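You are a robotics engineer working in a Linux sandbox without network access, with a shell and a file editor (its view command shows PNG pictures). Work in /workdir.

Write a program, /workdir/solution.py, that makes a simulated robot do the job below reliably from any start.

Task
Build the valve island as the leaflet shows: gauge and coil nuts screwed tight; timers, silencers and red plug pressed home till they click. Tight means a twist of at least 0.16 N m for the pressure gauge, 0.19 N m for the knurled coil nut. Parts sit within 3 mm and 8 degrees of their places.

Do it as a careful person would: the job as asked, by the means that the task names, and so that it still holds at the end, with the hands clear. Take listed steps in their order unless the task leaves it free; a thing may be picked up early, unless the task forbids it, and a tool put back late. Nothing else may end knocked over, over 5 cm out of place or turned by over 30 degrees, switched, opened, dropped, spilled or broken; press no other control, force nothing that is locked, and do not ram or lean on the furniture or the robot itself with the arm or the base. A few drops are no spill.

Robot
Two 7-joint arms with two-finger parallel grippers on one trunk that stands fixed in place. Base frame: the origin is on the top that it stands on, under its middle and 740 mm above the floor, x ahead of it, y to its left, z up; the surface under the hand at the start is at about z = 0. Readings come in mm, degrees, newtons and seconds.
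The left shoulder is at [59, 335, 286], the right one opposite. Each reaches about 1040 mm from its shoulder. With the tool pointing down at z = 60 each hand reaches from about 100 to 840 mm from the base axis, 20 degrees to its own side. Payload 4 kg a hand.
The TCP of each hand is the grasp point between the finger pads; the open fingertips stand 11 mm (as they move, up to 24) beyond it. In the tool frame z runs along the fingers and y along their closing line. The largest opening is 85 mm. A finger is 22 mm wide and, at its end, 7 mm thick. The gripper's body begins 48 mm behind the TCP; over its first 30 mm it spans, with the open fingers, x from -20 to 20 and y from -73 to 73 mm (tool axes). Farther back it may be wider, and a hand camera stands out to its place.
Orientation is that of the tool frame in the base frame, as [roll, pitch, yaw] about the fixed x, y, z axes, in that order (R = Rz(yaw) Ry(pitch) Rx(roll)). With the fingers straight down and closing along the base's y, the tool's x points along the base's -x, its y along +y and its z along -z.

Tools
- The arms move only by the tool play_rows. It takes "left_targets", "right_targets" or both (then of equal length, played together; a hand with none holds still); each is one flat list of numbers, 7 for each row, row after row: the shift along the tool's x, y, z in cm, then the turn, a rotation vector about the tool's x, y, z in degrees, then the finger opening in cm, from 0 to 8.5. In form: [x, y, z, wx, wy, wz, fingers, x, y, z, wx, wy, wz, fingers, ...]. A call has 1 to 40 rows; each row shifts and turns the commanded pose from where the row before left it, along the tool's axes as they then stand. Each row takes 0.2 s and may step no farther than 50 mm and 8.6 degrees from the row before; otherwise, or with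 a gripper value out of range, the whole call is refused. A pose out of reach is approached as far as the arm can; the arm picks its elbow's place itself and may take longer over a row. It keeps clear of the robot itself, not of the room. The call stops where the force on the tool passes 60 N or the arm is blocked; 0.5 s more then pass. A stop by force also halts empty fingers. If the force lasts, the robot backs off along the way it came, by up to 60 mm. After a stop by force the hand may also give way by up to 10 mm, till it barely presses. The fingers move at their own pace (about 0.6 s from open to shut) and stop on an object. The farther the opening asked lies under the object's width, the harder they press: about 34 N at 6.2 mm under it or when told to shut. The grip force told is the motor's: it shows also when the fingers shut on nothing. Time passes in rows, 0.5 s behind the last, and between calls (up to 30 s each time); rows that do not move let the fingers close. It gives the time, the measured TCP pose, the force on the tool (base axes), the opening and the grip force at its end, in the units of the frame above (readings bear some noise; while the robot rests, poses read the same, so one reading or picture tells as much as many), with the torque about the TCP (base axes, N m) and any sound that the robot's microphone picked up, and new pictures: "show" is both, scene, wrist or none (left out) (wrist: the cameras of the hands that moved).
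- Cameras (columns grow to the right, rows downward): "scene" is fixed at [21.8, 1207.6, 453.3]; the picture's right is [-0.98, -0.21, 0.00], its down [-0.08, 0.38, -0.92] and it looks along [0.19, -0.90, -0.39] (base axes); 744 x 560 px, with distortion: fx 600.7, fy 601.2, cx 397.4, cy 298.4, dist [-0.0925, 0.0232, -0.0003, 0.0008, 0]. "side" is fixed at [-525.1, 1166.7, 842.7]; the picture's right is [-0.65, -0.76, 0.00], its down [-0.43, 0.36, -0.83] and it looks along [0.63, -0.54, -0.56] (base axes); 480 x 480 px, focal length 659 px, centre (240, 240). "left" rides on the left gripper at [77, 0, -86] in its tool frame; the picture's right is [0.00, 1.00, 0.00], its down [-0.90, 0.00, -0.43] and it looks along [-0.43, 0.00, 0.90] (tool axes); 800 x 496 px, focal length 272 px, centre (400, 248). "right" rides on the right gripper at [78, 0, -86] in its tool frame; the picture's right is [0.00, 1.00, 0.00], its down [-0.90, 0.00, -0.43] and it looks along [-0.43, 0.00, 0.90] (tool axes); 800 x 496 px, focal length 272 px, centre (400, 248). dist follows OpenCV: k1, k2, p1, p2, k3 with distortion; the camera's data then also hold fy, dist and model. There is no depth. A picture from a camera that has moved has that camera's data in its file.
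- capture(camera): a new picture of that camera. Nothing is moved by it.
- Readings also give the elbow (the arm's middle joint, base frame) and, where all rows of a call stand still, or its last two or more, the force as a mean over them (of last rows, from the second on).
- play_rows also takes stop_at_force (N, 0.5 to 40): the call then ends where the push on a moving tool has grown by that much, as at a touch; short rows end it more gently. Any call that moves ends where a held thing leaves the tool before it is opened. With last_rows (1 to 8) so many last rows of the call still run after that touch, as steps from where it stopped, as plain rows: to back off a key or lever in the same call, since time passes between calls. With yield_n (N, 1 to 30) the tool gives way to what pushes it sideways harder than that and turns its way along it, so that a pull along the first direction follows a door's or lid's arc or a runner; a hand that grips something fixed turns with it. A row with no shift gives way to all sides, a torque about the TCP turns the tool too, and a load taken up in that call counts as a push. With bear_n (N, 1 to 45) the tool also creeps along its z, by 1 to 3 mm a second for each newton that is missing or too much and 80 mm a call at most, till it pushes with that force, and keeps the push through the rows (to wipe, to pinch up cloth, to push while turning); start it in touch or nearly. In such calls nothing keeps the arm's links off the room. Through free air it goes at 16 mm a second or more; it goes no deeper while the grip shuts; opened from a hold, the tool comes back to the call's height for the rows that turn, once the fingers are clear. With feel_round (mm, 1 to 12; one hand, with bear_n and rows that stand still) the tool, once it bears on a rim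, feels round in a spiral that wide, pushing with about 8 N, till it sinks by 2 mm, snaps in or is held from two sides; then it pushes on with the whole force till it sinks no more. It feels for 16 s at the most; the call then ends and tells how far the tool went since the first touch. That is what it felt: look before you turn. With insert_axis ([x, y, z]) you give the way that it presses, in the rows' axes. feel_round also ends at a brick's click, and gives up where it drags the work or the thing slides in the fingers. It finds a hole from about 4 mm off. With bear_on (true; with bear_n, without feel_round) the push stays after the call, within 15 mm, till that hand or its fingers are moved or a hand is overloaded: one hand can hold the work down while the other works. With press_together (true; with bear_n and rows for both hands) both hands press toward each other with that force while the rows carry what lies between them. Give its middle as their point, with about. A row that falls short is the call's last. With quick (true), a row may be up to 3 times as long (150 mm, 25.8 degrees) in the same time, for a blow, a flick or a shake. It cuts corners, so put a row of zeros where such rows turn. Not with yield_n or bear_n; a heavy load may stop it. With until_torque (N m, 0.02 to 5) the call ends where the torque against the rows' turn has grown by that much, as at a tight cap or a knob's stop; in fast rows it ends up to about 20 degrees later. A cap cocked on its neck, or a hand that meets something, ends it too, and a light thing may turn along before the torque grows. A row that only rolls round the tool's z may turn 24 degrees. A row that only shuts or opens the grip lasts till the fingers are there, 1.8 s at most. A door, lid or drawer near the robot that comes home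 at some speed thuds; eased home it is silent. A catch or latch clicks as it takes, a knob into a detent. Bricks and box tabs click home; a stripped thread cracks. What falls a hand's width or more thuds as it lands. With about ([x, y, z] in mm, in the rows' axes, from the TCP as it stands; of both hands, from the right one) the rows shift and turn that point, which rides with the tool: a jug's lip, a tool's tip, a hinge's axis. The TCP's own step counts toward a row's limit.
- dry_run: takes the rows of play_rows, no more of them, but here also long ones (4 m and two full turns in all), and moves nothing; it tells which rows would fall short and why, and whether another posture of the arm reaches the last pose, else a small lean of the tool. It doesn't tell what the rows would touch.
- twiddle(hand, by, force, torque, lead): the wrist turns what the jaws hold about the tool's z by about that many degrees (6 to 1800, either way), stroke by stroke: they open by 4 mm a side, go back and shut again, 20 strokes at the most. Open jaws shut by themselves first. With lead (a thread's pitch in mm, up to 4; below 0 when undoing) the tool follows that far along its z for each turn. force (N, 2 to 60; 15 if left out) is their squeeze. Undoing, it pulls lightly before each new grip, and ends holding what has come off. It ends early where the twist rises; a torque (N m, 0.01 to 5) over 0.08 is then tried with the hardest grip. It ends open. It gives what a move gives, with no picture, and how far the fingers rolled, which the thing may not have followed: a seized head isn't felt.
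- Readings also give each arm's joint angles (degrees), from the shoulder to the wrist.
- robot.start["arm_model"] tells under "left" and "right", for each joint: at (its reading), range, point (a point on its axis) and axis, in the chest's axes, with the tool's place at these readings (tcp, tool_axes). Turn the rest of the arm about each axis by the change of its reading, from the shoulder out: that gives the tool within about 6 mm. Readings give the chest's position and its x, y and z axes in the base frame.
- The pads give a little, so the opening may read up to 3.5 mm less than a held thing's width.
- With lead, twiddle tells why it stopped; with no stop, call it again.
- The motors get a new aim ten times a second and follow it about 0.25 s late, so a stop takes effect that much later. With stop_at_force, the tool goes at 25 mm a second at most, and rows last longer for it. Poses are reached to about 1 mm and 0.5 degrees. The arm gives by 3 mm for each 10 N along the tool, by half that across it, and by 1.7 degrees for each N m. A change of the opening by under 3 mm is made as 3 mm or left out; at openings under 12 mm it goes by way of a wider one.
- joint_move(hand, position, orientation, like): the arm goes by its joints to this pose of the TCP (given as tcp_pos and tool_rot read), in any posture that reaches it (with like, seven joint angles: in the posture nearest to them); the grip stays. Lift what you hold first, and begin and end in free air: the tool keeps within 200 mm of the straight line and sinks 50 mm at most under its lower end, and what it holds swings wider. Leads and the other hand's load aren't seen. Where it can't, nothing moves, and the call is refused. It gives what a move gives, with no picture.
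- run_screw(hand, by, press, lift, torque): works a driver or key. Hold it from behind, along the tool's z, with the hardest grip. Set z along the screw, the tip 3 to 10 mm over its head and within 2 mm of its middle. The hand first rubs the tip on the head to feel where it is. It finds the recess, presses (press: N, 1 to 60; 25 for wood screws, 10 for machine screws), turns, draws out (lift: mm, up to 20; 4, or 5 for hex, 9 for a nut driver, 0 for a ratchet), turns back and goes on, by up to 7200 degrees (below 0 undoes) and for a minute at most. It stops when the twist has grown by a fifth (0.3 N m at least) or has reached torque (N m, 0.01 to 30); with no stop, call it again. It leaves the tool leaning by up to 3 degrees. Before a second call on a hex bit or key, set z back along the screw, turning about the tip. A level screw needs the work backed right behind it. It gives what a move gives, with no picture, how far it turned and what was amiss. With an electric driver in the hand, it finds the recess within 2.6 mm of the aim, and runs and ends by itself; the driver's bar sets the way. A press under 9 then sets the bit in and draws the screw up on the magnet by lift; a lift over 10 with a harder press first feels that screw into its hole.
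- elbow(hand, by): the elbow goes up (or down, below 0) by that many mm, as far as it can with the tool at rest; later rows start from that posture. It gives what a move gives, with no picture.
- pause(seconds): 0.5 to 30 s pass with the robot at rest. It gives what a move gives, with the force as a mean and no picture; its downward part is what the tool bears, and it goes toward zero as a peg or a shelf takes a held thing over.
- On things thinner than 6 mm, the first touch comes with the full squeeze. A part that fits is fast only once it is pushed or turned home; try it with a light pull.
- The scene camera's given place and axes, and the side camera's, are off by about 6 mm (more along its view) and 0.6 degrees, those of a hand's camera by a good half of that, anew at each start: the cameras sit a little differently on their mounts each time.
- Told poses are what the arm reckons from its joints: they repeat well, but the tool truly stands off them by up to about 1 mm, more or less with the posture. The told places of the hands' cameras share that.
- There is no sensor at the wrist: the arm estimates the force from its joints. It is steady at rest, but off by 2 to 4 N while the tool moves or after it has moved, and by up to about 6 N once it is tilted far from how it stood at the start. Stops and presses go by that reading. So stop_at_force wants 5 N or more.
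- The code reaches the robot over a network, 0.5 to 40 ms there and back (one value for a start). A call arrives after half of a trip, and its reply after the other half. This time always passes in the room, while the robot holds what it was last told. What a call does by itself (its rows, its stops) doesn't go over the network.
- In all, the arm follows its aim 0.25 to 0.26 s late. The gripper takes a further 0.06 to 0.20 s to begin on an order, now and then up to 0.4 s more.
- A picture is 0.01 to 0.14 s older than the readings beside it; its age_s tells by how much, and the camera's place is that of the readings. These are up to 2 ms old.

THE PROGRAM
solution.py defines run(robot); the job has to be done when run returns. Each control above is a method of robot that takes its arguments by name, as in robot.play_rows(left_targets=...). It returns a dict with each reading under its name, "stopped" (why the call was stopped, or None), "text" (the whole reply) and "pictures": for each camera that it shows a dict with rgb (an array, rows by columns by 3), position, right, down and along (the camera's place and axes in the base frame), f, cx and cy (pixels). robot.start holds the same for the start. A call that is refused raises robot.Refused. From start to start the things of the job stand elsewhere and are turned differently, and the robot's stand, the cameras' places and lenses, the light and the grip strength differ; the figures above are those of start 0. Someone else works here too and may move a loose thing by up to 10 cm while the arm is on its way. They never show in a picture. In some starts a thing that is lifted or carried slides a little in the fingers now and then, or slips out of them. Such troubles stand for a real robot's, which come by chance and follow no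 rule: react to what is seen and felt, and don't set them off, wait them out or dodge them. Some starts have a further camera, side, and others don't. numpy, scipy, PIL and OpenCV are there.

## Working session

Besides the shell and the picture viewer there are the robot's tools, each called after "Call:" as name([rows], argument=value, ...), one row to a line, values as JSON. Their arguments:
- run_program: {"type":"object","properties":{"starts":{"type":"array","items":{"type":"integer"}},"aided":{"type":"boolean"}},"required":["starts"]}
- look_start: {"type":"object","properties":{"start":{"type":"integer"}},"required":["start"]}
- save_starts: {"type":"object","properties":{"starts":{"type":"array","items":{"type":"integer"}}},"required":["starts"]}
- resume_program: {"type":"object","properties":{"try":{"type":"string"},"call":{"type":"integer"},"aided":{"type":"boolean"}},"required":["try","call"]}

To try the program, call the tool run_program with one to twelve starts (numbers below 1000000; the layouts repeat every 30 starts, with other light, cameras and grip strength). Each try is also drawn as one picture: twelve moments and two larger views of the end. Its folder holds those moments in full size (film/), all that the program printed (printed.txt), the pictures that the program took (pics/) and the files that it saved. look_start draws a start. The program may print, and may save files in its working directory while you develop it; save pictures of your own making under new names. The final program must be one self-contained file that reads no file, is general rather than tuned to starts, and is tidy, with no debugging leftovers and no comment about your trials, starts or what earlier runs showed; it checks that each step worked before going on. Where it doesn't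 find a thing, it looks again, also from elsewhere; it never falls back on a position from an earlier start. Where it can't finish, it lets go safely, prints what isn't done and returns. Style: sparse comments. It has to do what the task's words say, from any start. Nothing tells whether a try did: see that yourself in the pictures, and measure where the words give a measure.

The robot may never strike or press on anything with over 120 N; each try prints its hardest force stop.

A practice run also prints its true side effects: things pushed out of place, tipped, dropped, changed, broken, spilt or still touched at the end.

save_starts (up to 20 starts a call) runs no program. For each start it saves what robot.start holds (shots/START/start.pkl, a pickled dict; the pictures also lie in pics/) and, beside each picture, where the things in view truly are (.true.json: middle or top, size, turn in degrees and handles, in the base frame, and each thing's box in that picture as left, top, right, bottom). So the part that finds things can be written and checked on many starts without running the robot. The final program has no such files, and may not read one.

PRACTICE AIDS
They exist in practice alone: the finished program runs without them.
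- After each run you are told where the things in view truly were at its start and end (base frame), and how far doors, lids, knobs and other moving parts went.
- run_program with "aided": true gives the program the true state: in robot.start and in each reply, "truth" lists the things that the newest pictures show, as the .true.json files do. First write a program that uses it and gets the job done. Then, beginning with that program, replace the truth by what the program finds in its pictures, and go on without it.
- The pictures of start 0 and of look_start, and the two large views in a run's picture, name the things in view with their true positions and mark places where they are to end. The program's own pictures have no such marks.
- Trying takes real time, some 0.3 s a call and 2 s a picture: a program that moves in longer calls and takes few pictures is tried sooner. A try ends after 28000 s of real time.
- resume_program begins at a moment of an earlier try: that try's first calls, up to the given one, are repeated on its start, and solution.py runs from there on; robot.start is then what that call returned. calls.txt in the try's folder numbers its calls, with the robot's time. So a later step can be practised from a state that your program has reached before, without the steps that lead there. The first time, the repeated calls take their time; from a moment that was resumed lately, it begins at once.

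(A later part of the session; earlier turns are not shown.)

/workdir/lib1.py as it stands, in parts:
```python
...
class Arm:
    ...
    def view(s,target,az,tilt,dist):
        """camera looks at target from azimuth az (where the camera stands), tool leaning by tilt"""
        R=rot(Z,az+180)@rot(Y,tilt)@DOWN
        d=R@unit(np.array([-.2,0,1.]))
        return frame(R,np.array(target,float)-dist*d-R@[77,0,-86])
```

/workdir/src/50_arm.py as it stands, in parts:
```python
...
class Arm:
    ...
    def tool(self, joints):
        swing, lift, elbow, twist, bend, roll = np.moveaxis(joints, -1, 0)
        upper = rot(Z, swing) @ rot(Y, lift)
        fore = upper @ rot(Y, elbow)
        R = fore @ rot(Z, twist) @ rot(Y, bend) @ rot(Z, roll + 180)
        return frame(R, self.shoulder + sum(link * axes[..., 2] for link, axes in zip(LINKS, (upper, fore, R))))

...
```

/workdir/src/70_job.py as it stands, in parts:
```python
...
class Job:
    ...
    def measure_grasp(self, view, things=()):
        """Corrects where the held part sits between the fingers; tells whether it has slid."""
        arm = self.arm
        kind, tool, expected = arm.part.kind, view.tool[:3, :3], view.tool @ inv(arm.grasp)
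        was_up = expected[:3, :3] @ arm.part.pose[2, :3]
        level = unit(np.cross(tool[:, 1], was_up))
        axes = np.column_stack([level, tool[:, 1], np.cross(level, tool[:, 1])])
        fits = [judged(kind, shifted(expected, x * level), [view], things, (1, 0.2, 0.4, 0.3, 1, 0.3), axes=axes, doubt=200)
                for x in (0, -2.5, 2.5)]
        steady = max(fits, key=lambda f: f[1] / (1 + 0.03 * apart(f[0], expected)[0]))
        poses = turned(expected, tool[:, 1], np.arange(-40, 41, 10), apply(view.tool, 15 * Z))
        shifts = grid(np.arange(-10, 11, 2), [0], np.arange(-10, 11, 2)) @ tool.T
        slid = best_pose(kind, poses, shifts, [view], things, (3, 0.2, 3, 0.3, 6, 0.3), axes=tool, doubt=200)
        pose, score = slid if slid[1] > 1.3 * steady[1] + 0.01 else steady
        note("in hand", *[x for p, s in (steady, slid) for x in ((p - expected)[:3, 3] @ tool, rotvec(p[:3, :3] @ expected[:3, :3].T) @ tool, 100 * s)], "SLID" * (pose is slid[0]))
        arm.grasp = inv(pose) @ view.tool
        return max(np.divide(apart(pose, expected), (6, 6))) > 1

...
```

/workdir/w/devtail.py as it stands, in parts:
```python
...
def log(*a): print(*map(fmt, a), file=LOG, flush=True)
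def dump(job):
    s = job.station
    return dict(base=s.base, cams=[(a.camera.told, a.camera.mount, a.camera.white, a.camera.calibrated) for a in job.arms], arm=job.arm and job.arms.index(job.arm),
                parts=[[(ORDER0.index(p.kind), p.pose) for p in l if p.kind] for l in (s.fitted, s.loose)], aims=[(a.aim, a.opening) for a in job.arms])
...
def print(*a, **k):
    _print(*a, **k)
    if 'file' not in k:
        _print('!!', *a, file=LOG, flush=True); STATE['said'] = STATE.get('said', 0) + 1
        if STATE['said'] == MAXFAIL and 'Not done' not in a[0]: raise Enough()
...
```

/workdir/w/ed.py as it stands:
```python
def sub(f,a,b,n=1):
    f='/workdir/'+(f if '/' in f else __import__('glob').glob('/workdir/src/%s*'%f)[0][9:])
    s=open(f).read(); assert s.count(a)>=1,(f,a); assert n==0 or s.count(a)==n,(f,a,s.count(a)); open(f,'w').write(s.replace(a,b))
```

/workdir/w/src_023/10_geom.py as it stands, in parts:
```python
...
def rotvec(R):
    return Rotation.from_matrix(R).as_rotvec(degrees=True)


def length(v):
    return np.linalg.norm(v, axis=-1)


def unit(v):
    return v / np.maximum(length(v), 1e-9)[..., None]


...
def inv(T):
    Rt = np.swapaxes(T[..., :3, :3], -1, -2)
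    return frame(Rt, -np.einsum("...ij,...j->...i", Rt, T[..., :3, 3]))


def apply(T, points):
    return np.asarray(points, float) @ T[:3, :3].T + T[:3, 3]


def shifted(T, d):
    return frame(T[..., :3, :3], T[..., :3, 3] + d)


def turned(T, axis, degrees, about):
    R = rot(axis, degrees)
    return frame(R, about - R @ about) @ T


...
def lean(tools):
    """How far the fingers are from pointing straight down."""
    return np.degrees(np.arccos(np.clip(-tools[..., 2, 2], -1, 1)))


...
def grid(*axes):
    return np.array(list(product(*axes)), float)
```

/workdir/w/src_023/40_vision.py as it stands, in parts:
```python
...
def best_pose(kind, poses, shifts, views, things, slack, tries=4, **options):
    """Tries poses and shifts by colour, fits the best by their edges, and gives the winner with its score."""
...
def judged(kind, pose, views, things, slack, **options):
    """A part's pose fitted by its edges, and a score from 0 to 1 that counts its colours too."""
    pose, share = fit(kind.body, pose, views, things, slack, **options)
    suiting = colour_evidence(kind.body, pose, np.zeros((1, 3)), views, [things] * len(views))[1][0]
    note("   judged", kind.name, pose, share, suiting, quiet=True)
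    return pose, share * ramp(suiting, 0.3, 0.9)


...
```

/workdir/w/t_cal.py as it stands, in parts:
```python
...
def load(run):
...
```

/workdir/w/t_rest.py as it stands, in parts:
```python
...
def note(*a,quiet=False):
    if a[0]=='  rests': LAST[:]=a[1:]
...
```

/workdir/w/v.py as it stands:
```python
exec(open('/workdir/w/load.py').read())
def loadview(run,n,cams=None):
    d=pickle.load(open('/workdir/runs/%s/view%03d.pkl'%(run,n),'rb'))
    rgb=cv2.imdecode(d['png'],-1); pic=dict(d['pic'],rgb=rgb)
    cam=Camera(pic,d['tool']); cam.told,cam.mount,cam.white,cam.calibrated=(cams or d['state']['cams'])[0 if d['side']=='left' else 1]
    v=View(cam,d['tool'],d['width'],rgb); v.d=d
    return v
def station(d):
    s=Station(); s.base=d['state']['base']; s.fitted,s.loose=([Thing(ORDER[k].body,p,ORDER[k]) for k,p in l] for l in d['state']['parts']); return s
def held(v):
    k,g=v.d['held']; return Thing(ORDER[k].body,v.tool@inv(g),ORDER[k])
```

```bash
cd /workdir; cat > w/t_hand2.py <<'EOF'
exec(open('/workdir/w/v.py').read())
import re
part=int(sys.argv[1]);out=[]
files=sorted(glob.glob('runs/01[89]_*/log.txt')+glob.glob('runs/023_*/log.txt'))[part::2]
for f in files:
    run=f.split('/')[1];L=open(f).read().split('\n');prev=''
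    for i,l in enumerate(L):
        if l.startswith('view'): n=int(l.split()[1]);felt=any('felt' in q for q in L[i-2:i])
        if l.startswith('in hand') and not felt:
            v=loadview(run,n)
            if not v.d['truth']: continue
            t=held(v);kind=t.kind;expected=t.pose;tool=v.tool[:3,:3]
            o=min(v.d['truth'],key=lambda o:length(t.middle-o['centre']));tr=(np.array(o['centre'])-t.middle)@tool
            up=max([expected[:3,:3]@r for r in kind.rests[:,2,:3]]+[Z*(kind.round and abs(expected[2,2])<.5)],key=lambda u:u[2]);
            up=Z
            level=unit(np.cross(tool[:,1],up));axes=np.column_stack([level,tool[:,1],np.cross(level,tool[:,1])])
            fits=[judged(kind,shifted(expected,x*level),[v],(),(1,.2,.4,.3,1,.3),axes=axes,doubt=200) for x in (0,-2.5,2.5)]
            fits+=[judged(kind,shifted(expected,z*tool[:,2]),[v],(),(.6,.2,1,.3,1,.3),axes=tool,doubt=200) for z in (-3.5,3.5)]
            out.append((run,n,kind.name,tr,[((apply(p,kind.body.middle)-t.middle)@tool,s) for p,s in fits],lean(v.tool)))
pickle.dump(out,open('/tmp/hand%d.pkl'%part,'wb'))
EOF
export OMP_NUM_THREADS=1 OPENBLAS_NUM_THREADS=1; time (python w/t_hand2.py 0 & python w/t_hand2.py 1; wait)
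cat > /tmp/b.py <<'EOF'
import pickle,numpy as np
np.set_printoptions(precision=1,suppress=True)
D=pickle.load(open('/tmp/hand0.pkl','rb'))+pickle.load(open('/tmp/hand1.pkl','rb'));print(len(D))
L=np.linalg.norm
for pen in (9,1.25,1.15,1.1,1.05,1,.95):
    bad=[]
    for run,n,k,tr,F,ln in D:
        b=max(range(5),key=lambda i:F[i][1]/(1+.03*L(F[i][0]))/(pen if i>2 else 1))
        if L((F[b][0]-tr)[[0,2]])>2.3: bad.append((run,n,k,tr[[0,2]],b,F[b][0][[0,2]],np.array([f[1] for f in F])*100))
    print(pen,len(bad))
    if pen in(1.1,):
        for b in bad: print('  ',*b)
print('slid cases')
for run,n,k,tr,F,ln in D:
    if L(tr[[0,2]])>2.4: print(run,n,k,tr[[0,2]],round(ln),*['%s %.1f'%(f[0][[0,2]],100*f[1]) for f in F])
EOF
python /tmp/b.py
```

```text
456
9 28
1.25 24
1.15 26
1.1 25
   018_start6 41 silencer [-0.7  0.8] 1 [ 1.6 -1.1] [10.9 12.2 12.   9.7 13.4]
   018_start6 52 silencer [ 1.5 -0.4] 2 [-1.6  1.3] [13.4 13.6 14.5 12.8 13.1]
   018_start6 56 red plug [ 0.5 -0.6] 2 [-1.6  1.4] [5.  4.5 5.5 4.5 5.4]
   019_start12 15 pressure gauge [-0.5 -0.1] 2 [-1.7  2.1] [18.8 20.3 20.8  6.5 18.9]
   019_start12 48 silencer [-0.5  0.5] 1 [ 1.5 -2.2] [12.2 13.  12.6 10.9 11.9]
   019_start14 53 red plug [ 0.8 -0.1] 4 [-0.9  2. ] [6.3 2.9 1.5 5.2 7.8]
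   019_start28 52 silencer [ 0.  -1.2] 3 [-0.2 -3.5] [10.5  7.8 12.8 14.2  5.8]
   019_start7 21 pressure gauge [0.8 0.4] 2 [-1.3  2. ] [22.8 22.  23.4  9.8 20.3]
   019_start7 23 pressure gauge [-1.1  1.4] 0 [ 0.8 -1.3] [21.5 21.4 20.7 15.5 18.8]
   023_start2 47 silencer [-0.1 -0.3] 1 [ 2.  -2.1] [11.7 12.5 11.8 10.6 11. ]
   023_start7 62 silencer [0.8 0.7] 2 [-2.1  2.1] [11.2 12.  12.7 10.  11.8]
   018_start12 15 pressure gauge [-1.9  0.1] 0 [ 1. -1.] [19.5 19.4 19.6  8.6 11. ]
   018_start17 69 silencer [0.3 0.1] 2 [-1.5  2. ] [15.6 15.5 16.  12.1 14.9]
   018_start4 33 silencer [-1.1 -0.5] 4 [-1.4  2.1] [11.2  4.5  8.8  5.6 13.3]
   019_start1 41 pressure gauge [1.8 2. ] 4 [0.6 5.3] [ 2.4  1.7  2.4  1.4 13. ]
   019_start13 19 silencer [ 0.2 -0.2] 4 [-0.9  2.1] [5.  4.8 3.5 3.2 6.5]
   019_start17 37 coil nut [ 0.4 -3.8] 2 [-2.3 -0.9] [ 5.7  3.4 10.5 11.5  3.7]
   019_start4 13 pressure gauge [-1.4 -0.3] 4 [-1.6  3. ] [16.   9.4  5.8  6.1 21.1]
   019_start4 35 silencer [ 0.2 -0.2] 2 [-2.5  2.4] [11.6 11.5 13.2  7.5 10.1]
   019_start8 44 silencer [-0.2 -1.1] 4 [-1.1  3. ] [12.8 13.9 11.   9.3 16.4]
   023_start13 55 silencer [ 0.4 -1.7] 0 [-0.9  0.4] [13.2 10.9 12.9 14.3 12.6]
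   023_start16 12 pressure gauge [ 1.1 -0.9] 0 [-0.5  0.8] [24.1 23.9 23.9  9.6 15.8]
   023_start16 38 silencer [-0.5 -0.3] 2 [-1.3  2.7] [10.6  9.8 12.1  5.7 12. ]
   023_start16 42 silencer [ 0.2 -0.4] 2 [-1.8  1.3] [11.1 11.7 12.6 10.6 12. ]
   023_start9 25 coil nut [-1.4  0.7] 1 [ 0.9 -0.7] [16.5 17.1 15.8 17.  15.8]
1.05 32
1 41
0.95 62
slid cases
019_start0 13 pressure gauge [0.9 2.9] 15 [ 1.5 -0.5] 9.0 [ 3.6 -0.2] 13.6 [-2.2  0.7] 4.8 [ 0.2 -3.1] 4.9 [0.1 3.9] 25.0
019_start0 21 coil [-1.1  2.7] 0 [-0.9  1.7] 20.5 [1.5 0.2] 13.2 [-2.6  0.2] 11.9 [ 0.2 -2.3] 11.6 [-1.   2.1] 21.4
019_start0 35 timer [0.9 2.6] 15 [-0.7 -0.1] 6.1 [1.2 0.9] 19.6 [-2.7  0.6] 3.6 [-0.1 -2.8] 5.9 [-0.   3.1] 24.0
019_start28 20 coil [0.3 4.4] 0 [1.  0.1] 6.7 [1.1 1.1] 12.9 [-3.5  0.2] 7.3 [ 0.2 -3.8] 7.4 [-0.1  4.4] 24.0
019_start28 21 coil [-1.1  2.6] 2 [-1.   2.5] 23.8 [1.4 0.5] 16.2 [-2.7  0.2] 9.8 [-1.1  2.8] 24.7 [-0.5  3.1] 21.3
023_start1 33 coil nut [-0.4 -3.3] 15 [-1.2 -0.3] 15.0 [ 0.9 -0.5] 5.2 [-1.7  0.2] 14.1 [ 0.8 -3.8] 19.9 [0.1 4.5] 3.0
023_start15 30 coil [-0.2  3.1] 0 [-0.6  2.9] 19.1 [2.8 0.6] 15.4 [-1.9 -0.2] 8.4 [-0.5 -3.6] 7.7 [-0.6  3.6] 22.2
023_start15 34 coil [1.4 4.1] 15 [-0.8  0.4] 7.7 [ 3.3 -0.3] 11.5 [-1.5  0.6] 7.8 [-0.1 -3.1] 6.5 [1.2 4.6] 19.4
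018_start17 44 coil nut [-1.2  3.2] 15 [1.2 0.6] 14.2 [1.3 0.5] 14.1 [-1.5 -0.4] 6.4 [ 0.1 -3.3] 6.4 [-0.2  2.7] 16.7
018_start4 41 silencer [2.3 1.2] 5 [2.6 0.3] 21.0 [2.8 0. ] 21.1 [-1.7 -0.1] 3.4 [-0.5 -4.7] 2.4 [0.1 3. ] 20.2
019_start1 41 pressure gauge [1.8 2. ] 60 [-0.2  0.6] 2.4 [ 1.1 -2.1] 1.7 [-1.4  2.3] 2.4 [-0.2 -3.7] 1.4 [0.6 5.3] 13.0
019_start1 43 coil [-1.   4.1] 0 [ 0.4 -0.1] 7.3 [2.9 1.1] 13.4 [-3.2  0.2] 8.8 [-0.3 -2.8] 6.4 [-0.   4.2] 21.6
019_start1 57 timer [0.6 2.7] 0 [1. 1.] 18.0 [2.3 0.5] 17.1 [-2.6 -0. ] 2.0 [-0.1 -3.7] 2.1 [-0.4  3.2] 19.0
019_start17 37 coil nut [ 0.4 -3.8] 15 [-0.8 -0.3] 5.7 [1.2 0.3] 3.4 [-2.3 -0.9] 10.5 [-0.3 -3.3] 11.5 [-0.3  3.5] 3.7
019_start4 50 silencer [-4.4 -2.5] 1 [-0.6 -0.2] 2.9 [2.7 0. ] 0.8 [-4.9 -0.5] 19.4 [-1.4 -4.3] 17.6 [-0.   3.2] 1.8
real	0m27.530s
user	0m46.171s
sys	0m3.072s
```

```bash
cd /workdir; cat > /tmp/b.py <<'EOF'
import pickle,numpy as np
np.set_printoptions(precision=1,suppress=True)
D=pickle.load(open('/tmp/hand0.pkl','rb'))+pickle.load(open('/tmp/hand1.pkl','rb'));print(len(D))
L=np.linalg.norm
for a in (.03,.05,.08,.12,.2):
  for pen in (9,1.2,1.1,1,.9):
    bad=[];E=[]
    for run,n,k,tr,F,ln in D:
        b=max(range(5),key=lambda i:F[i][1]/(1+a*L(F[i][0]))/(pen if i>2 else 1))
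        e=L((F[b][0]-tr)[[0,2]]);E.append(e)
        if e>2.3: bad.append((run,n,k,tr[[0,2]],b,F[b][0][[0,2]],np.array([f[1] for f in F])*100))
    E=np.array(E);print(a,pen,len(bad),(E>3).sum(),np.sqrt((E**2).mean()).round(3))
    if (a,pen)==(.08,1):
        for b in bad: print('  ',*b)
print('none',np.sqrt(np.mean([L(d[3][[0,2]])**2 for d in D])))
EOF
python /tmp/b.py
```

```text
456
0.03 9 28 16 1.24
0.03 1.2 24 13 1.181
0.03 1.1 25 12 1.176
0.03 1 41 14 1.31
0.03 0.9 74 23 1.608
0.05 9 25 16 1.196
0.05 1.2 21 13 1.135
0.05 1.1 21 12 1.121
0.05 1 30 12 1.206
0.05 0.9 61 18 1.517
0.08 9 19 12 1.124
0.08 1.2 14 9 1.051
0.08 1.1 15 9 1.054
0.08 1 20 7 1.097
   018_start13 50 silencer [-1.1  0.4] 3 [-0.3 -2.4] [13.2 13.1 14.5 15.8 12.5]
   018_start6 13 pressure gauge [ 0.4 -0.9] 4 [-0.4  1.9] [15.9 15.6 13.3 13.3 17.6]
   018_start6 41 silencer [-0.7  0.8] 1 [ 1.6 -1.1] [10.9 12.2 12.   9.7 13.4]
   018_start6 52 silencer [ 1.5 -0.4] 2 [-1.6  1.3] [13.4 13.6 14.5 12.8 13.1]
   019_start12 48 silencer [-0.5  0.5] 0 [ 0.9 -1.3] [12.2 13.  12.6 10.9 11.9]
   019_start14 53 red plug [ 0.8 -0.1] 4 [-0.9  2. ] [6.3 2.9 1.5 5.2 7.8]
   019_start28 52 silencer [ 0.  -1.2] 3 [-0.2 -3.5] [10.5  7.8 12.8 14.2  5.8]
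   019_start7 21 pressure gauge [0.8 0.4] 2 [-1.3  2. ] [22.8 22.  23.4  9.8 20.3]
   019_start7 23 pressure gauge [-1.1  1.4] 0 [ 0.8 -1.3] [21.5 21.4 20.7 15.5 18.8]
   018_start12 15 pressure gauge [-1.9  0.1] 0 [ 1. -1.] [19.5 19.4 19.6  8.6 11. ]
   018_start4 33 silencer [-1.1 -0.5] 4 [-1.4  2.1] [11.2  4.5  8.8  5.6 13.3]
   019_start1 41 pressure gauge [1.8 2. ] 4 [0.6 5.3] [ 2.4  1.7  2.4  1.4 13. ]
   019_start13 19 silencer [ 0.2 -0.2] 4 [-0.9  2.1] [5.  4.8 3.5 3.2 6.5]
   019_start4 13 pressure gauge [-1.4 -0.3] 4 [-1.6  3. ] [16.   9.4  5.8  6.1 21.1]
   019_start8 30 timer [-0.4  0.9] 3 [ 1. -1.] [20.8 20.9  2.9 22.8 20.3]
   019_start8 44 silencer [-0.2 -1.1] 4 [-1.1  3. ] [12.8 13.9 11.   9.3 16.4]
   023_start13 53 silencer [-1.3  0.4] 3 [-0.3 -1.9] [14.5 14.8 16.6 18.1 13.2]
   023_start13 55 silencer [ 0.4 -1.7] 0 [-0.9  0.4] [13.2 10.9 12.9 14.3 12.6]
   023_start16 42 silencer [ 0.2 -0.4] 2 [-1.8  1.3] [11.1 11.7 12.6 10.6 12. ]
   023_start5 51 red plug [-0.9 -1. ] 4 [-1.3  1.6] [ 8.8  8.4  9.3  7.5 10.4]
0.08 0.9 47 13 1.393
0.12 9 18 11 1.096
0.12 1.2 13 8 1.022
0.12 1.1 13 8 1.024
0.12 1 15 7 1.032
0.12 0.9 36 10 1.261
0.2 9 14 9 1.062
0.2 1.2 9 6 0.985
0.2 1.1 9 6 0.989
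0.2 1 11 7 1.011
0.2 0.9 15 6 1.071
none 1.0089478607747953
```

```bash
cd /workdir; cat > /tmp/b.py <<'EOF'
import pickle,numpy as np
np.set_printoptions(precision=2,suppress=True)
D=pickle.load(open('/tmp/hand0.pkl','rb'))+pickle.load(open('/tmp/hand1.pkl','rb'));print(len(D))
L=np.linalg.norm
K=sorted({d[2] for d in D});print(K,[sum(d[2]==k for d in D) for k in K])
for a in (.1,.15,.25):
  for pen in (9,1.6,1.5,1.4,1.3,1.2,1.1):
    E={k:[] for k in K}
    for run,n,k,tr,F,ln in D:
        b=max(range(5),key=lambda i:F[i][1]/(pen if i>2 else 1+a*L(F[i][0])))
        E[k].append(L((F[b][0]-tr)[[0,2]]))
    print(a,pen,[int((np.array(E[k])>2.3).sum()) for k in K],np.array([np.sqrt(np.mean(np.square(E[k]))) for k in K]))
EOF
python /tmp/b.py
```

```text
456
['coil', 'coil nut', 'pressure gauge', 'red plug', 'silencer', 'timer'] [110, 92, 39, 35, 85, 95]
0.1 9 [3, 3, 6, 0, 5, 1] [1.05 1.05 1.63 1.12 1.16 0.86]
0.1 1.6 [0, 3, 5, 0, 5, 0] [0.76 1.05 1.56 1.12 1.16 0.82]
0.1 1.5 [0, 3, 5, 0, 6, 0] [0.77 1.05 1.56 1.12 1.16 0.82]
0.1 1.4 [0, 2, 6, 0, 7, 0] [0.77 1.01 1.62 1.12 1.25 0.81]
0.1 1.3 [0, 0, 5, 0, 9, 0] [0.77 0.86 1.6  1.12 1.33 0.81]
0.1 1.2 [0, 0, 6, 2, 15, 0] [0.76 0.88 1.63 1.26 1.54 0.8 ]
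0.1 1.1 [0, 5, 7, 7, 20, 1] [0.82 1.1  1.74 1.74 1.87 0.95]
0.15 9 [3, 3, 6, 0, 4, 1] [1.04 1.04 1.62 1.1  1.14 0.85]
0.15 1.6 [0, 3, 5, 0, 5, 0] [0.76 1.04 1.54 1.1  1.15 0.82]
0.15 1.5 [0, 2, 6, 0, 7, 0] [0.76 0.99 1.6  1.1  1.27 0.82]
0.15 1.4 [0, 0, 5, 0, 8, 0] [0.76 0.83 1.59 1.1  1.31 0.8 ]
0.15 1.3 [0, 0, 5, 0, 12, 0] [0.75 0.83 1.59 1.1  1.45 0.8 ]
0.15 1.2 [0, 1, 6, 3, 14, 0] [0.77 0.92 1.64 1.3  1.59 0.81]
0.15 1.1 [1, 9, 7, 7, 23, 2] [0.87 1.23 1.79 1.71 1.98 1.  ]
0.25 9 [3, 3, 4, 0, 2, 1] [1.02 1.02 1.54 1.12 1.04 0.85]
0.25 1.6 [0, 1, 4, 0, 5, 0] [0.76 0.89 1.52 1.12 1.18 0.8 ]
0.25 1.5 [0, 0, 4, 0, 8, 0] [0.75 0.81 1.55 1.12 1.3  0.8 ]
0.25 1.4 [0, 0, 4, 0, 10, 0] [0.76 0.81 1.55 1.12 1.39 0.79]
0.25 1.3 [0, 1, 6, 2, 14, 0] [0.78 0.87 1.68 1.26 1.67 0.8 ]
0.25 1.2 [1, 3, 6, 6, 18, 0] [0.83 0.99 1.69 1.59 1.86 0.86]
0.25 1.1 [3, 12, 9, 13, 32, 2] [0.95 1.37 1.95 1.98 2.26 1.06]
```

```bash
cd /workdir; cat > /tmp/e.py <<'EOF'
exec(open('w/ed.py').read())
s=open('src/70_job.py').read()
a=s.index("        fits = [judged(kind, shifted(expected, x * level)");b=s.index("        arm.grasp = inv(pose) @ view.tool")
sub('70',s[a:b],'''        middle, fits = apply(expected, kind.body.middle), []
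        for x in (0, -2.5, 2.5):
            pose, score = judged(kind, shifted(expected, x * level), [view], things, (1, 0.2, 0.4, 0.3, 1, 0.3), axes=axes, doubt=200)
            fits.append((pose, score / (1 + 0.2 * length(apply(pose, kind.body.middle) - middle))))
        for z in (-3.5, 3.5):
            pose, score = judged(kind, shifted(expected, z * tool[:, 2]), [view], things, (0.6, 0.2, 1, 0.3, 1, 0.3), axes=tool, doubt=200)
            fits.append((pose, score / 1.45))
        poses = turned(expected, tool[:, 1], np.arange(-40, 41, 10), apply(view.tool, 15 * Z))
        shifts = grid(np.arange(-10, 11, 2), [0], np.arange(-10, 11, 2)) @ tool.T
        pose, score = best_pose(kind, poses, shifts, [view], things, (3, 0.2, 3, 0.3, 6, 0.3), axes=tool, doubt=200)
        fits.append((pose, score / 1.75))
        pose, _ = max(fits, key=lambda f: f[1])
        note("in hand", (apply(pose, kind.body.middle) - middle) @ tool, rotvec(pose[:3, :3] @ expected[:3, :3].T) @ tool, 100 * np.array([f[1] for f in fits]), "SLID" * int(np.argmax([f[1] for f in fits]) > 2))
''')
sub('70','"""Corrects where the held part sits between the fingers; tells whether it has slid."""','"""Corrects where the held part sits: about as gripped, slid along the fingers, or swung. Tells whether by much."""')
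EOF
python /tmp/e.py; sh() { sed -n "$2,$3p" runs/023_start$1/log.txt | grep -v -e judged -e '  found' -e places -e '^view' -e '^trouble'| cut -c1-210; echo -----; }; sh 7 355 860
```

```text
  rests 0:0.54 0:0.54 1:0.12 2:0.20 3:0.21 4:0.17 5:0.36 6:0.31
confirm coil [-0.21,0.12,-0.37] 0.34 0.54
   . 67 t188 l n1 [413.5,434.3,74.8] e [-0.4,-0.5,0.1] 0.2 F [-0.7,0.3,0.9] Tz 0.16 w 40.30 q [-21,30,-6,119,6,32,-154]
   . 68 t190 l n6 [414.3,435.2,46.1] e [0.4,0.4,-0.6] 0.2 F [-0.5,1.4,-0.6] Tz 0.12 w 40.30 q [-20,34,-5,120,6,27,-154]
   . 69 t191 l n2 [414.6,434.3,38.1] e [0.7,-0.5,0.4] 0.2 F [-0.7,0.5,0.2] Tz 0.10 w 40.30 q [-20,35,-4,120,6,25,-154]
   . 70 t192 l n2 [413.7,435.6,32.5] e [-0.2,0.8,-0.2] 0.2 F [0.0,1.1,-1.9] Tz 0.08 w 40.30 q [-20,35,-4,121,6,24,-154]
   . 71 t193 l n1 [413.6,435.5,32.4] e [-0.3,0.7,-0.3] 0.2 F [0.0,0.9,-1.7] Tz 0.05 w 29.90 q [-20,35,-4,121,6,24,-154]
put True <[302.3, 509.0, 32.0] z[0.0, 0.0, 1.0] x[1.0, 0.0, -0.0]> cost 7.05 <[295.9, 509.0, 64.3] z[-0.0, -0.0, -1.0] x[-1.0, -0.0, 0.0]> [37.0,25.0,133.0,0.0,22.0,-143.0]
   . 72 t194 l n9 [387.5,458.0,117.3] e [91.6,-51.0,-4.3] 11.6 F [0.6,0.7,-0.6] Tz 0.02 w 0.00 q [-26,22,-6,120,4,38,-151] STOP the held thing left the tool; the co
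!! Trying again: the coil slipped out of the fingers.
   . 73 t195 l n2 [387.3,458.3,172.9] e [-0.2,0.3,0.6] 0.1 F [0.1,0.5,-1.1] Tz -0.17 w 0.00 q [-26,16,-6,115,2,48,-150]
== checkpoint 73 fitted 1 cpu 48
   . 74 t197 l n3 [386.0,458.6,141.6] e [-0.5,-0.4,-0.5] 0.3 F [0.7,0.6,-0.6] Tz 0.00 w 0.00 q [-35,13,-8,131,-12,23,-142]
   . 76 t200 l n7 [312.1,324.5,116.3] e [1.2,-0.5,-0.6] 0.6 F [0.1,0.4,-0.2] Tz -0.03 w 0.00 q [5,24,-6,122,11,53,-169]
   . 78 t203 l n12 [347.6,387.7,117.1] e [0.1,-0.3,0.3] 0.5 F [0.6,2.0,-1.2] Tz -0.11 w 0.00 q [-2,15,-12,140,53,28,-117]
found coil [450.48,496.95,18.0] <[466.1, 500.6, 36.0] z[0.0, 0.0, -1.0] x[0.97, 0.23, 0.0]> 0.45
pick left coil [382.55,604.19,18.21] cost 7.76 <[387.0, 613.2, 32.7] z[0.0, -0.01, -1.0] x[0.45, 0.89, -0.0]> [41.0,40.0,109.0,-1.0,32.0,-21.0] None 30 10
   . 80 t210 l n6 [387.0,613.1,86.1] e [-0.0,-0.1,-1.6] 0.3 F [0.5,0.0,0.4] Tz 0.02 w 40.00 q [-61,37,-29,106,25,44,-45]
  rests 0:0.55 0:0.55 1:0.12 2:0.15 3:0.15 4:0.07 5:0.15 6:0.23
confirm coil [0.26,0.12,-0.28] 0.15 0.55
   . 82 t211 l n1 [386.8,612.3,74.0] e [-0.5,-1.0,-0.7] 0.5 F [0.5,1.4,-0.3] Tz 0.00 w 40.00 q [-61,39,-30,106,27,42,-47]
   . 83 t214 l n6 [386.8,614.4,46.5] e [-0.5,1.1,-0.2] 0.5 F [0.5,1.0,-0.9] Tz 0.05 w 40.00 q [-60,42,-27,107,28,38,-48]
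   . 84 t215 l n2 [388.1,613.1,36.7] e [0.8,-0.2,-1.0] 0.6 F [0.0,1.7,-0.6] Tz 0.16 w 40.00 q [-59,43,-26,107,29,37,-49]
   . 85 t215 l n1 [387.3,612.9,32.8] e [0.0,-0.4,0.1] 0.5 F [0.8,0.9,-0.9] Tz 0.04 w 40.00 q [-58,43,-26,108,29,36,-49]
   . 86 t216 l n1 [387.2,612.8,32.6] e [-0.1,-0.5,-0.1] 0.5 F [1.0,0.7,-0.8] Tz 0.06 w 29.90 q [-58,43,-26,108,29,36,-49]
put True <[302.1, 621.0, 32.0] z[0.0, 0.0, 1.0] x[1.0, 0.0, -0.0]> cost 6.89 <[295.6, 621.0, 64.5] z[-0.0, -0.0, -1.0] x[1.0, 0.0, -0.0]> [51.0,31.0,119.0,0.0,30.0,51.0]
   . 87 t220 l n15 [295.1,621.7,121.3] e [-0.5,0.7,-0.5] 0.1 F [-0.3,0.8,-1.5] Tz 0.08 w 29.90 q [-87,34,-51,114,36,48,16]
   truth in hand [0.43,0.34,0.19] -90.00 1
in hand [-0.1,-0.03,0.16] [0.14,0.18,0.02] 19.75 [-1.33,0.16,-0.16] [-0.0,2.45,0.17] 15.57 
local base [0.15,-0.15,0.04] 0.59
   . 89 t221 l n1 [295.1,621.8,121.9] e [-0.5,0.8,0.1] 0.2 F [0.0,0.5,-1.3] Tz 0.11 w 29.90 q [-87,34,-51,114,36,48,16]
   . 90 t222 l n3 [295.7,620.9,116.1] e [-0.1,0.0,0.1] 0.3 F [0.3,1.1,-1.1] Tz -0.04 w 29.90 q [-86,35,-50,115,36,48,15]
   . 91 t223 l n2 [296.0,621.4,112.6] e [0.2,0.5,0.1] 0.3 F [-0.6,1.2,-2.3] Tz 0.17 w 29.90 q [-86,35,-50,115,37,47,15]
   . 92 t228 l n20 [296.0,620.9,65.1] e [0.2,0.0,1.1] 0.2 F [0.0,1.9,-1.0] Tz 0.06 w 29.90 q [-82,40,-44,118,43,40,9]
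enter [0.21,0.04,-44.9] 
let go at 0.40 False
   . 93 t228 l n1 [295.8,620.9,65.0] e [0.0,0.0,1.0] 0.2 F [-0.2,1.6,0.1] Tz 0.04 w 36.50 q [-82,40,-44,118,43,40,9]
   . 94 t230 l n2 [296.1,620.6,119.9] e [0.3,-0.3,0.9] 0.3 F [0.1,1.3,-1.7] Tz -0.15 w 36.50 q [-86,34,-50,114,36,48,16]
== checkpoint 94 fitted 2 cpu 55
pick left coil [196.69,417.08,18.26] cost 20.46 <[210.5, 406.6, 30.7] z[-0.4, 0.31, -0.86] x[0.69, -0.52, -0.51]> [-4.0,39.0,139.0,32.0,32.0,1.0] None 30 10
   . 95 t231 l n1 [296.2,620.4,119.7] e [0.4,-0.5,0.7] 0.2 F [0.0,1.7,-1.1] Tz -0.17 w 36.50 q [-70,27,-26,115,17,42,34]
   . 96 t234 l n11 [208.7,406.6,85.3] e [-1.8,0.0,-0.4] 0.2 F [-0.9,1.3,-0.1] Tz -0.03 w 40.30 q [-18,32,-30,137,38,51,-7]
  rests 0:0.00 0:0.00 1:0.00 2:0.00 3:0.00 4:0.00 5:0.00 6:0.00
confirm coil [-0.44,1.44,0.03] 0.96 0.00
!! Trying again: the coil isn't where it was seen.
   . 98 t236 l n2 [209.7,406.6,140.6] e [-0.8,0.0,-0.1] 0.2 F [0.0,0.4,-1.5] Tz -0.15 w 40.30 q [-24,22,-34,134,29,60,4]
== checkpoint 98 fitted 2 cpu 56
   . 99 t238 l n3 [240.8,364.2,141.6] e [-0.2,0.4,-0.5] 0.4 F [-0.1,0.4,-0.4] Tz -0.06 w 40.30 q [-30,14,-37,135,18,50,9]
   . 101 t242 l n18 [241.5,674.1,115.7] e [1.1,0.1,-1.2] 0.3 F [0.2,2.1,-0.7] Tz 0.17 w 40.30 q [-44,20,12,130,29,15,-63]
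   . 103 t249 l n28 [257.3,396.6,138.5] e [-0.7,0.3,1.0] 0.3 F [0.9,1.5,-0.3] Tz -0.08 w 40.30 q [-83,16,-75,140,25,38,109]
found coil [200.46,336.15,18.16] <[212.8, 326.1, 0.1] z[0.0, -0.0, 1.0] x[0.78, -0.63, -0.0]> 0.56
pick left coil [200.46,336.15,18.16] cost 22.06 <[213.9, 325.2, 30.7] z[-0.39, 0.32, -0.86] x[0.67, -0.54, -0.5]> [-21.0,39.0,136.0,16.0,35.0,3.0] None 30 10
   . 105 t256 l n1 [257.8,397.1,138.4] e [-0.2,0.8,0.9] 0.2 F [-0.1,0.9,-0.7] Tz 0.02 w 40.30 q [-81,14,-71,140,22,37,113]
   . 106 t258 l n12 [213.5,324.8,85.7] e [-0.4,-0.4,0.0] 0.1 F [0.2,0.9,-0.4] Tz -0.09 w 40.30 q [6,31,-18,134,22,49,-5]
  rests 0:0.57 0:0.57 1:0.09 2:0.11 3:0.09 4:0.09 5:0.37 6:0.24
confirm coil [-0.33,0.35,-0.47] 0.38 0.57
   . 108 t260 l n1 [213.5,325.1,72.8] e [-0.1,-0.4,0.1] 0.2 F [-0.2,0.5,0.3] Tz 0.07 w 40.30 q [7,33,-18,134,23,47,-6]
   . 109 t262 l n6 [213.6,325.0,44.4] e [-0.0,-0.5,-0.3] 0.3 F [0.6,0.6,0.1] Tz 0.06 w 40.30 q [9,38,-15,135,26,41,-10]
   . 110 t263 l n2 [214.6,325.8,36.0] e [1.0,0.3,0.3] 0.3 F [-0.6,0.6,0.2] Tz 0.02 w 40.30 q [10,40,-14,135,28,39,-10]
   . 111 t264 l n2 [213.7,325.0,30.9] e [0.1,-0.5,0.2] 0.3 F [1.1,1.2,0.0] Tz 0.23 w 40.30 q [10,40,-14,135,28,38,-11]
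   . 112 t265 l n1 [213.6,324.9,30.9] e [-0.0,-0.6,0.2] 0.3 F [0.9,1.1,0.4] Tz 0.22 w 29.90 q [10,40,-14,135,28,38,-11]
put True <[302.3, 509.0, 32.0] z[0.0, 0.0, 1.0] x[1.0, 0.0, -0.0]> cost 16.04 <[304.0, 509.0, 62.8] z[-0.5, -0.0, -0.87] x[0.87, 0.0, -0.5]> [24.0,41.0,108.0,14.0,59.0,14.0]
   . 113 t268 l n11 [304.0,509.0,120.0] e [0.0,0.0,-0.1] 0.2 F [0.3,0.0,-1.1] Tz -0.04 w 29.90 q [-27,35,-4,106,15,68,14]
   truth in hand [0.66,0.06,-0.28] -90.00 0
in hand [0.48,-0.14,0.09] [-0.07,0.14,-0.14] 16.84 [-2.0,0.21,2.49] [-0.03,-0.23,0.18] 15.28 
local base [-0.54,-0.18,-0.14] 0.52
   . 115 t268 l n1 [304.2,508.8,120.0] e [0.2,-0.2,-0.1] 0.2 F [0.1,0.2,-1.3] Tz -0.02 w 29.90 q [-27,35,-4,106,15,68,14]
   . 116 t269 l n2 [303.0,508.6,113.9] e [-0.2,-0.1,-0.3] 0.2 F [-1.5,1.5,-1.2] Tz 0.20 w 29.90 q [-27,36,-4,106,15,67,13]
   . 117 t270 l n2 [303.5,508.8,110.7] e [0.3,0.1,-0.0] 0.2 F [0.1,-0.3,-1.3] Tz 0.08 w 29.90 q [-27,36,-4,107,15,67,13]
   . 118 t275 l n20 [302.8,509.1,63.1] e [-0.4,0.4,0.9] 0.1 F [0.1,0.6,-0.8] Tz 0.12 w 29.90 q [-27,42,-4,108,16,60,12]
enter [-0.44,0.43,-45.14] 
let go at 0.16 False
   . 119 t276 l n1 [302.7,509.1,63.0] e [-0.5,0.4,0.8] 0.1 F [0.0,0.5,-0.9] Tz 0.12 w 36.80 q [-27,42,-4,108,16,60,12]
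   . 120 t277 l n2 [303.4,508.6,117.9] e [0.2,-0.1,0.7] 0.2 F [0.6,1.0,-0.2] Tz 0.03 w 36.80 q [-27,35,-4,106,15,68,14]
== checkpoint 120 fitted 3 cpu 64
pick left coil [450.48,496.95,18.0] cost 202.45 <[450.5, 442.8, 28.0] z[0.0, 0.0, -1.0] x[-0.0, -1.0, 0.0]> [16.0,38.0,114.0,0.0,28.0,106.0] [0.0,66.12,0.0] 0 0
   . 121 t286 l n15 [449.6,442.4,81.9] e [-0.9,-0.4,-1.1] 0.3 F [-0.5,1.2,-1.2] Tz -0.15 w 36.80 q [-39,36,-33,111,29,41,79]
  rests 5:0.32 5:0.32 0:0.12 1:0.04 2:0.17 3:0.15 4:0.05 6:0.15
confirm coil [0.82,-0.47,-0.13] 0.29 0.32
   . 123 t288 l n1 [449.4,442.4,82.0] e [-1.1,-0.4,-1.0] 0.3 F [-0.5,1.1,-1.1] Tz -0.19 w 0.00 q [-39,36,-32,111,29,41,78]
   . 124 t289 l n1 [450.5,441.8,68.7] e [-1.0,-0.5,-1.2] 0.3 F [0.0,1.0,-0.2] Tz 0.02 w 0.00 q [-38,38,-31,112,31,39,77]
   . 125 t290 l n6 [451.6,442.1,42.2] e [0.1,-0.2,0.3] 0.3 F [-0.8,0.9,-0.6] Tz 0.04 w 0.00 q [-36,41,-28,113,33,35,75]
   . 126 t291 l n2 [451.2,443.2,32.4] e [-0.3,0.9,-0.5] 0.3 F [0.0,1.1,-0.5] Tz -0.01 w 0.00 q [-35,42,-28,113,34,34,75]
   . 127 t292 l n1 [452.1,442.0,28.3] e [0.6,-0.3,0.4] 0.3 F [-0.7,0.8,-0.4] Tz 0.00 w 0.00 q [-34,42,-27,113,34,33,74]
   . 128 t297 l n23 [452.0,508.7,28.6] e [0.5,0.2,0.7] 0.3 F [0.3,-0.1,-0.1] Tz -0.06 w 0.00 q [-44,44,-28,108,34,36,83]
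!! Trying again: the coil was hemmed in, and has been pushed aside.
   . 129 t298 l n2 [452.2,509.4,83.6] e [0.7,0.9,0.7] 0.4 F [1.1,1.3,-1.0] Tz -0.19 w 0.00 q [-47,38,-33,106,30,44,87]
== checkpoint 129 fitted 3 cpu 70
   . 130 t302 l n12 [339.3,563.5,117.0] e [-0.1,-1.0,0.2] 0.4 F [-0.2,1.4,-0.3] Tz -0.13 w 0.00 q [-79,23,-33,131,-9,17,59]
   . 132 t306 l n15 [239.8,564.3,141.9] e [0.3,0.3,-0.2] 0.2 F [-0.3,2.0,-0.3] Tz 0.01 w 0.00 q [-73,11,-36,137,39,30,95]
   . 134 t310 l n16 [421.0,564.8,141.8] e [-0.2,-0.2,-0.2] 0.4 F [-0.2,1.2,-1.1] Tz 0.12 w 0.00 q [-41,38,-14,87,9,71,-5]
   . 136 t318 l n5 [420.7,364.5,143.2] e [-0.7,-0.0,1.2] 0.4 F [-0.4,1.8,-0.4] Tz -0.01 w 0.00 q [-21,32,-24,102,14,64,-9]
   . 138 t321 l n12 [241.5,365.8,141.5] e [0.2,0.2,-0.6] 0.4 F [-0.1,1.5,0.0] Tz 0.04 w 0.00 q [-40,6,-7,141,-18,42,-44]
   . 140 t324 l n12 [24.1,565.6,214.1] e [0.2,0.5,0.2] 0.3 F [0.4,1.8,-0.5] Tz -0.10 w 0.00 q [-81,2,37,127,-16,60,-53]
found coil [451.82,535.16,18.04] <[467.8, 535.1, 36.1] z[0.0, 0.0, -1.0] x[1.0, -0.0, 0.0]> 0.36
pick left coil [451.82,535.16,18.04] cost 218.17 <[403.9, 573.7, 29.2] z[-0.17, 0.04, -0.98] x[-0.95, 0.25, 0.17]> [30.0,42.0,104.0,11.0,41.0,-143.0] [33.06,-57.26,0.0] 0 0
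   . 142 t341 l n10 [404.4,574.0,82.2] e [0.5,0.3,-2.0] 0.5 F [-0.1,1.1,-1.2] Tz -0.05 w 34.80 q [-18,37,18,102,-4,49,-129]
  rests 5:0.22 5:0.12 0:0.08 1:0.05 2:0.13 3:0.13 4:0.06 6:0.08
confirm coil [-0.51,0.64,-0.02] 0.60 0.22
   . 144 t343 l n1 [404.2,574.2,82.0] e [0.3,0.5,-2.2] 0.3 F [-0.1,0.8,-2.0] Tz -0.03 w 0.00 q [-18,37,18,102,-4,49,-129]
   . 145 t344 l n1 [404.2,575.1,69.7] e [0.4,0.3,-1.5] 0.2 F [0.0,0.8,-0.6] Tz 0.24 w 0.00 q [-19,39,17,103,-4,47,-128]
   . 146 t345 l n6 [403.4,574.0,42.4] e [-0.4,-0.8,-0.8] 0.2 F [0.8,1.5,0.5] Tz 0.19 w 0.00 q [-19,42,17,104,-5,43,-128]
   . 147 t346 l n2 [404.1,575.4,35.0] e [0.3,0.6,0.8] 0.2 F [1.0,0.5,-0.5] Tz 0.10 w 0.00 q [-19,43,17,104,-6,42,-128]
   . 148 t347 l n2 [403.3,575.0,28.4] e [-0.5,0.2,-0.8] 0.2 F [0.3,0.2,0.3] Tz 0.24 w 0.00 q [-19,43,17,104,-6,41,-127]
   . 149 t352 l n23 [436.0,518.1,29.6] e [-0.8,0.5,0.4] 0.2 F [-0.2,1.1,0.2] Tz 0.07 w 0.00 q [-12,43,16,104,-7,42,-135]
!! Trying again: the coil was hemmed in, and has been pushed aside.
   . 150 t354 l n2 [436.6,517.6,84.8] e [-0.2,0.0,0.6] 0.2 F [-0.5,1.4,-0.3] Tz 0.05 w 0.00 q [-10,37,18,102,-5,50,-135]
== checkpoint 150 fitted 3 cpu 93
   . 151 t357 l n3 [489.9,526.5,116.2] e [-0.6,1.1,-0.6] 0.3 F [0.4,0.7,-0.5] Tz 0.07 w 0.00 q [-5,44,19,83,3,68,-131]
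   . 153 t360 l n12 [396.8,447.3,116.7] e [0.0,0.0,-0.1] 0.1 F [0.3,2.4,0.4] Tz -0.03 w 0.00 q [1,19,8,133,40,21,-90]
   . 155 t362 l n8 [241.5,564.7,142.3] e [0.3,0.1,0.2] 0.6 F [0.4,0.6,-1.5] Tz -0.08 w 0.00 q [-73,26,-34,115,20,59,-2]
found coil [473.5,515.46,18.15] <[484.5, 526.9, 36.3] z[0.01, -0.0, -1.0] x[0.7, 0.71, 0.01]> 0.53
pick left coil [473.5,515.46,18.15] cost 215.04 <[480.1, 461.3, 29.2] z[-0.15, 0.09, -0.98] x[-0.85, 0.49, 0.17]> [13.0,44.0,100.0,10.0,44.0,-145.0] [-33.06,57.26,0.0] 0 0
   . 157 t375 l n16 [480.0,461.2,81.7] e [-0.1,-0.1,-2.5] 0.5 F [-0.4,0.2,0.3] Tz 0.07 w 34.80 q [-12,39,1,98,8,52,-142]
  rests 5:0.58 5:0.53 0:0.32 1:0.23 2:0.29 3:0.08 4:0.31 6:0.37
confirm coil [-0.08,-0.18,-0.29] 0.70 0.58
   . 159 t377 l n1 [479.5,461.5,81.8] e [-0.6,0.2,-2.4] 0.5 F [-0.8,0.8,-0.1] Tz 0.11 w 0.00 q [-12,39,1,98,8,52,-142]
   . 160 t379 l n1 [480.1,461.0,70.4] e [0.1,-0.2,-1.3] 0.5 F [0.4,1.4,-0.2] Tz 0.05 w 0.00 q [-12,40,1,99,8,49,-142]
   . 161 t380 l n6 [479.9,460.9,43.1] e [-0.1,-0.3,-0.6] 0.6 F [0.2,1.1,-0.3] Tz 0.33 w 0.00 q [-12,42,2,100,8,46,-142]
   . 162 t381 l n2 [479.3,460.9,34.4] e [-0.7,-0.3,-0.3] 0.6 F [-1.0,0.0,-0.5] Tz 0.16 w 0.00 q [-12,43,2,100,8,44,-142]
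   . 163 t382 l n1 [480.2,461.6,30.0] e [0.2,0.4,0.3] 0.5 F [0.0,1.2,-0.7] Tz 0.14 w 0.00 q [-12,44,2,100,7,44,-142]
   . 164 t387 l n23 [445.7,519.0,30.5] e [-1.2,0.5,0.8] 0.5 F [0.7,0.8,0.4] Tz 0.09 w 0.00 q [-20,43,2,103,10,41,-137]
!! Trying again: the coil was hemmed in, and has been pushed aside.
   . 165 t388 l n2 [446.0,517.9,86.0] e [-0.9,-0.6,1.3] 0.4 F [1.0,0.4,-0.8] Tz -0.10 w 0.00 q [-20,36,2,102,9,49,-135]
== checkpoint 165 fitted 3 cpu 104
   . 166 t390 l n2 [490.3,526.4,116.0] e [-0.2,1.0,-0.8] 0.5 F [-1.0,1.0,-1.5] Tz -0.07 w 0.00 q [-13,43,5,83,11,68,-139]
   . 168 t393 l n12 [405.6,447.1,116.6] e [-0.6,-0.5,-0.2] 0.5 F [0.2,0.8,-1.1] Tz 0.06 w 0.00 q [-11,20,-8,131,49,26,-100]
   . 170 t396 l n8 [241.0,565.0,142.7] e [-0.2,0.4,0.6] 0.4 F [-0.2,0.4,-1.1] Tz -0.08 w 0.00 q [-85,33,-52,114,29,64,-14]
found coil [467.15,542.94,18.09] <[482.5, 538.3, 36.1] z[-0.0, -0.0, -1.0] x[0.96, -0.29, -0.0]> 0.55
pick left coil [467.15,542.94,18.09] cost 128.32 <[469.8, 542.2, 30.7] z[0.48, -0.15, -0.87] x[-0.83, 0.25, -0.5]> [44.0,42.0,122.0,-88.0,26.0,-35.0] None 30 10
   . 172 t405 l n1 [241.4,564.4,142.0] e [0.2,-0.2,-0.1] 0.3 F [0.1,0.5,-0.7] Tz -0.02 w 0.00 q [-69,26,-28,115,17,59,1]
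   . 173 t409 l n20 [470.1,542.7,85.7] e [0.3,0.5,0.0] 0.3 F [0.6,1.1,-0.4] Tz 0.08 w 40.00 q [-61,36,-23,120,-48,17,-73]
  rests 5:0.41 5:0.29 0:0.17 1:0.10 2:0.09 3:0.10 4:0.08 6:0.17
confirm coil [0.06,-0.38,-0.42] 0.31 0.41
   . 175 t411 l n1 [469.7,542.3,72.9] e [-0.1,0.5,0.3] 0.5 F [0.1,0.2,0.2] Tz 0.16 w 40.00 q [-63,38,-25,120,-50,14,-71]
   . 176 t412 l n6 [470.0,541.4,44.0] e [0.2,-0.4,-0.6] 0.5 F [-0.2,0.7,-0.6] Tz -0.05 w 40.00 q [-66,44,-30,121,-51,7,-67]
   . 177 t413 l n2 [469.7,541.9,35.9] e [-0.1,0.1,0.3] 0.5 F [0.5,0.9,0.0] Tz 0.12 w 40.00 q [-67,46,-32,121,-51,5,-66]
   . 178 t414 l n2 [469.8,541.9,31.1] e [0.0,0.1,0.5] 0.5 F [0.1,1.2,0.5] Tz 0.01 w 40.00 q [-67,47,-32,121,-51,4,-65]
   . 179 t415 l n1 [469.8,541.9,31.1] e [0.0,0.1,0.5] 0.5 F [0.1,1.1,0.9] Tz 0.06 w 29.90 q [-67,47,-32,121,-51,4,-65]
put False <[435.6, 393.3, 15.0] z[-0.0, -1.0, 0.0] x[-0.0, -0.0, -1.0]> cost 114.20 <[435.6, 388.3, 28.2] z[-0.0, -0.87, -0.5] x[-0.0, -0.5, 0.87]> [41.0,64.0,94.0,-42.0,76.0,163.0]
   . 180 t425 l n36 [435.8,389.4,72.5] e [0.2,1.1,-0.7] 0.4 F [0.1,-2.0,-0.9] Tz 0.15 w 29.90 q [-78,91,-78,94,30,70,93]
   truth in hand [0.16,-0.35,-0.21] -180.00 90
-----
```

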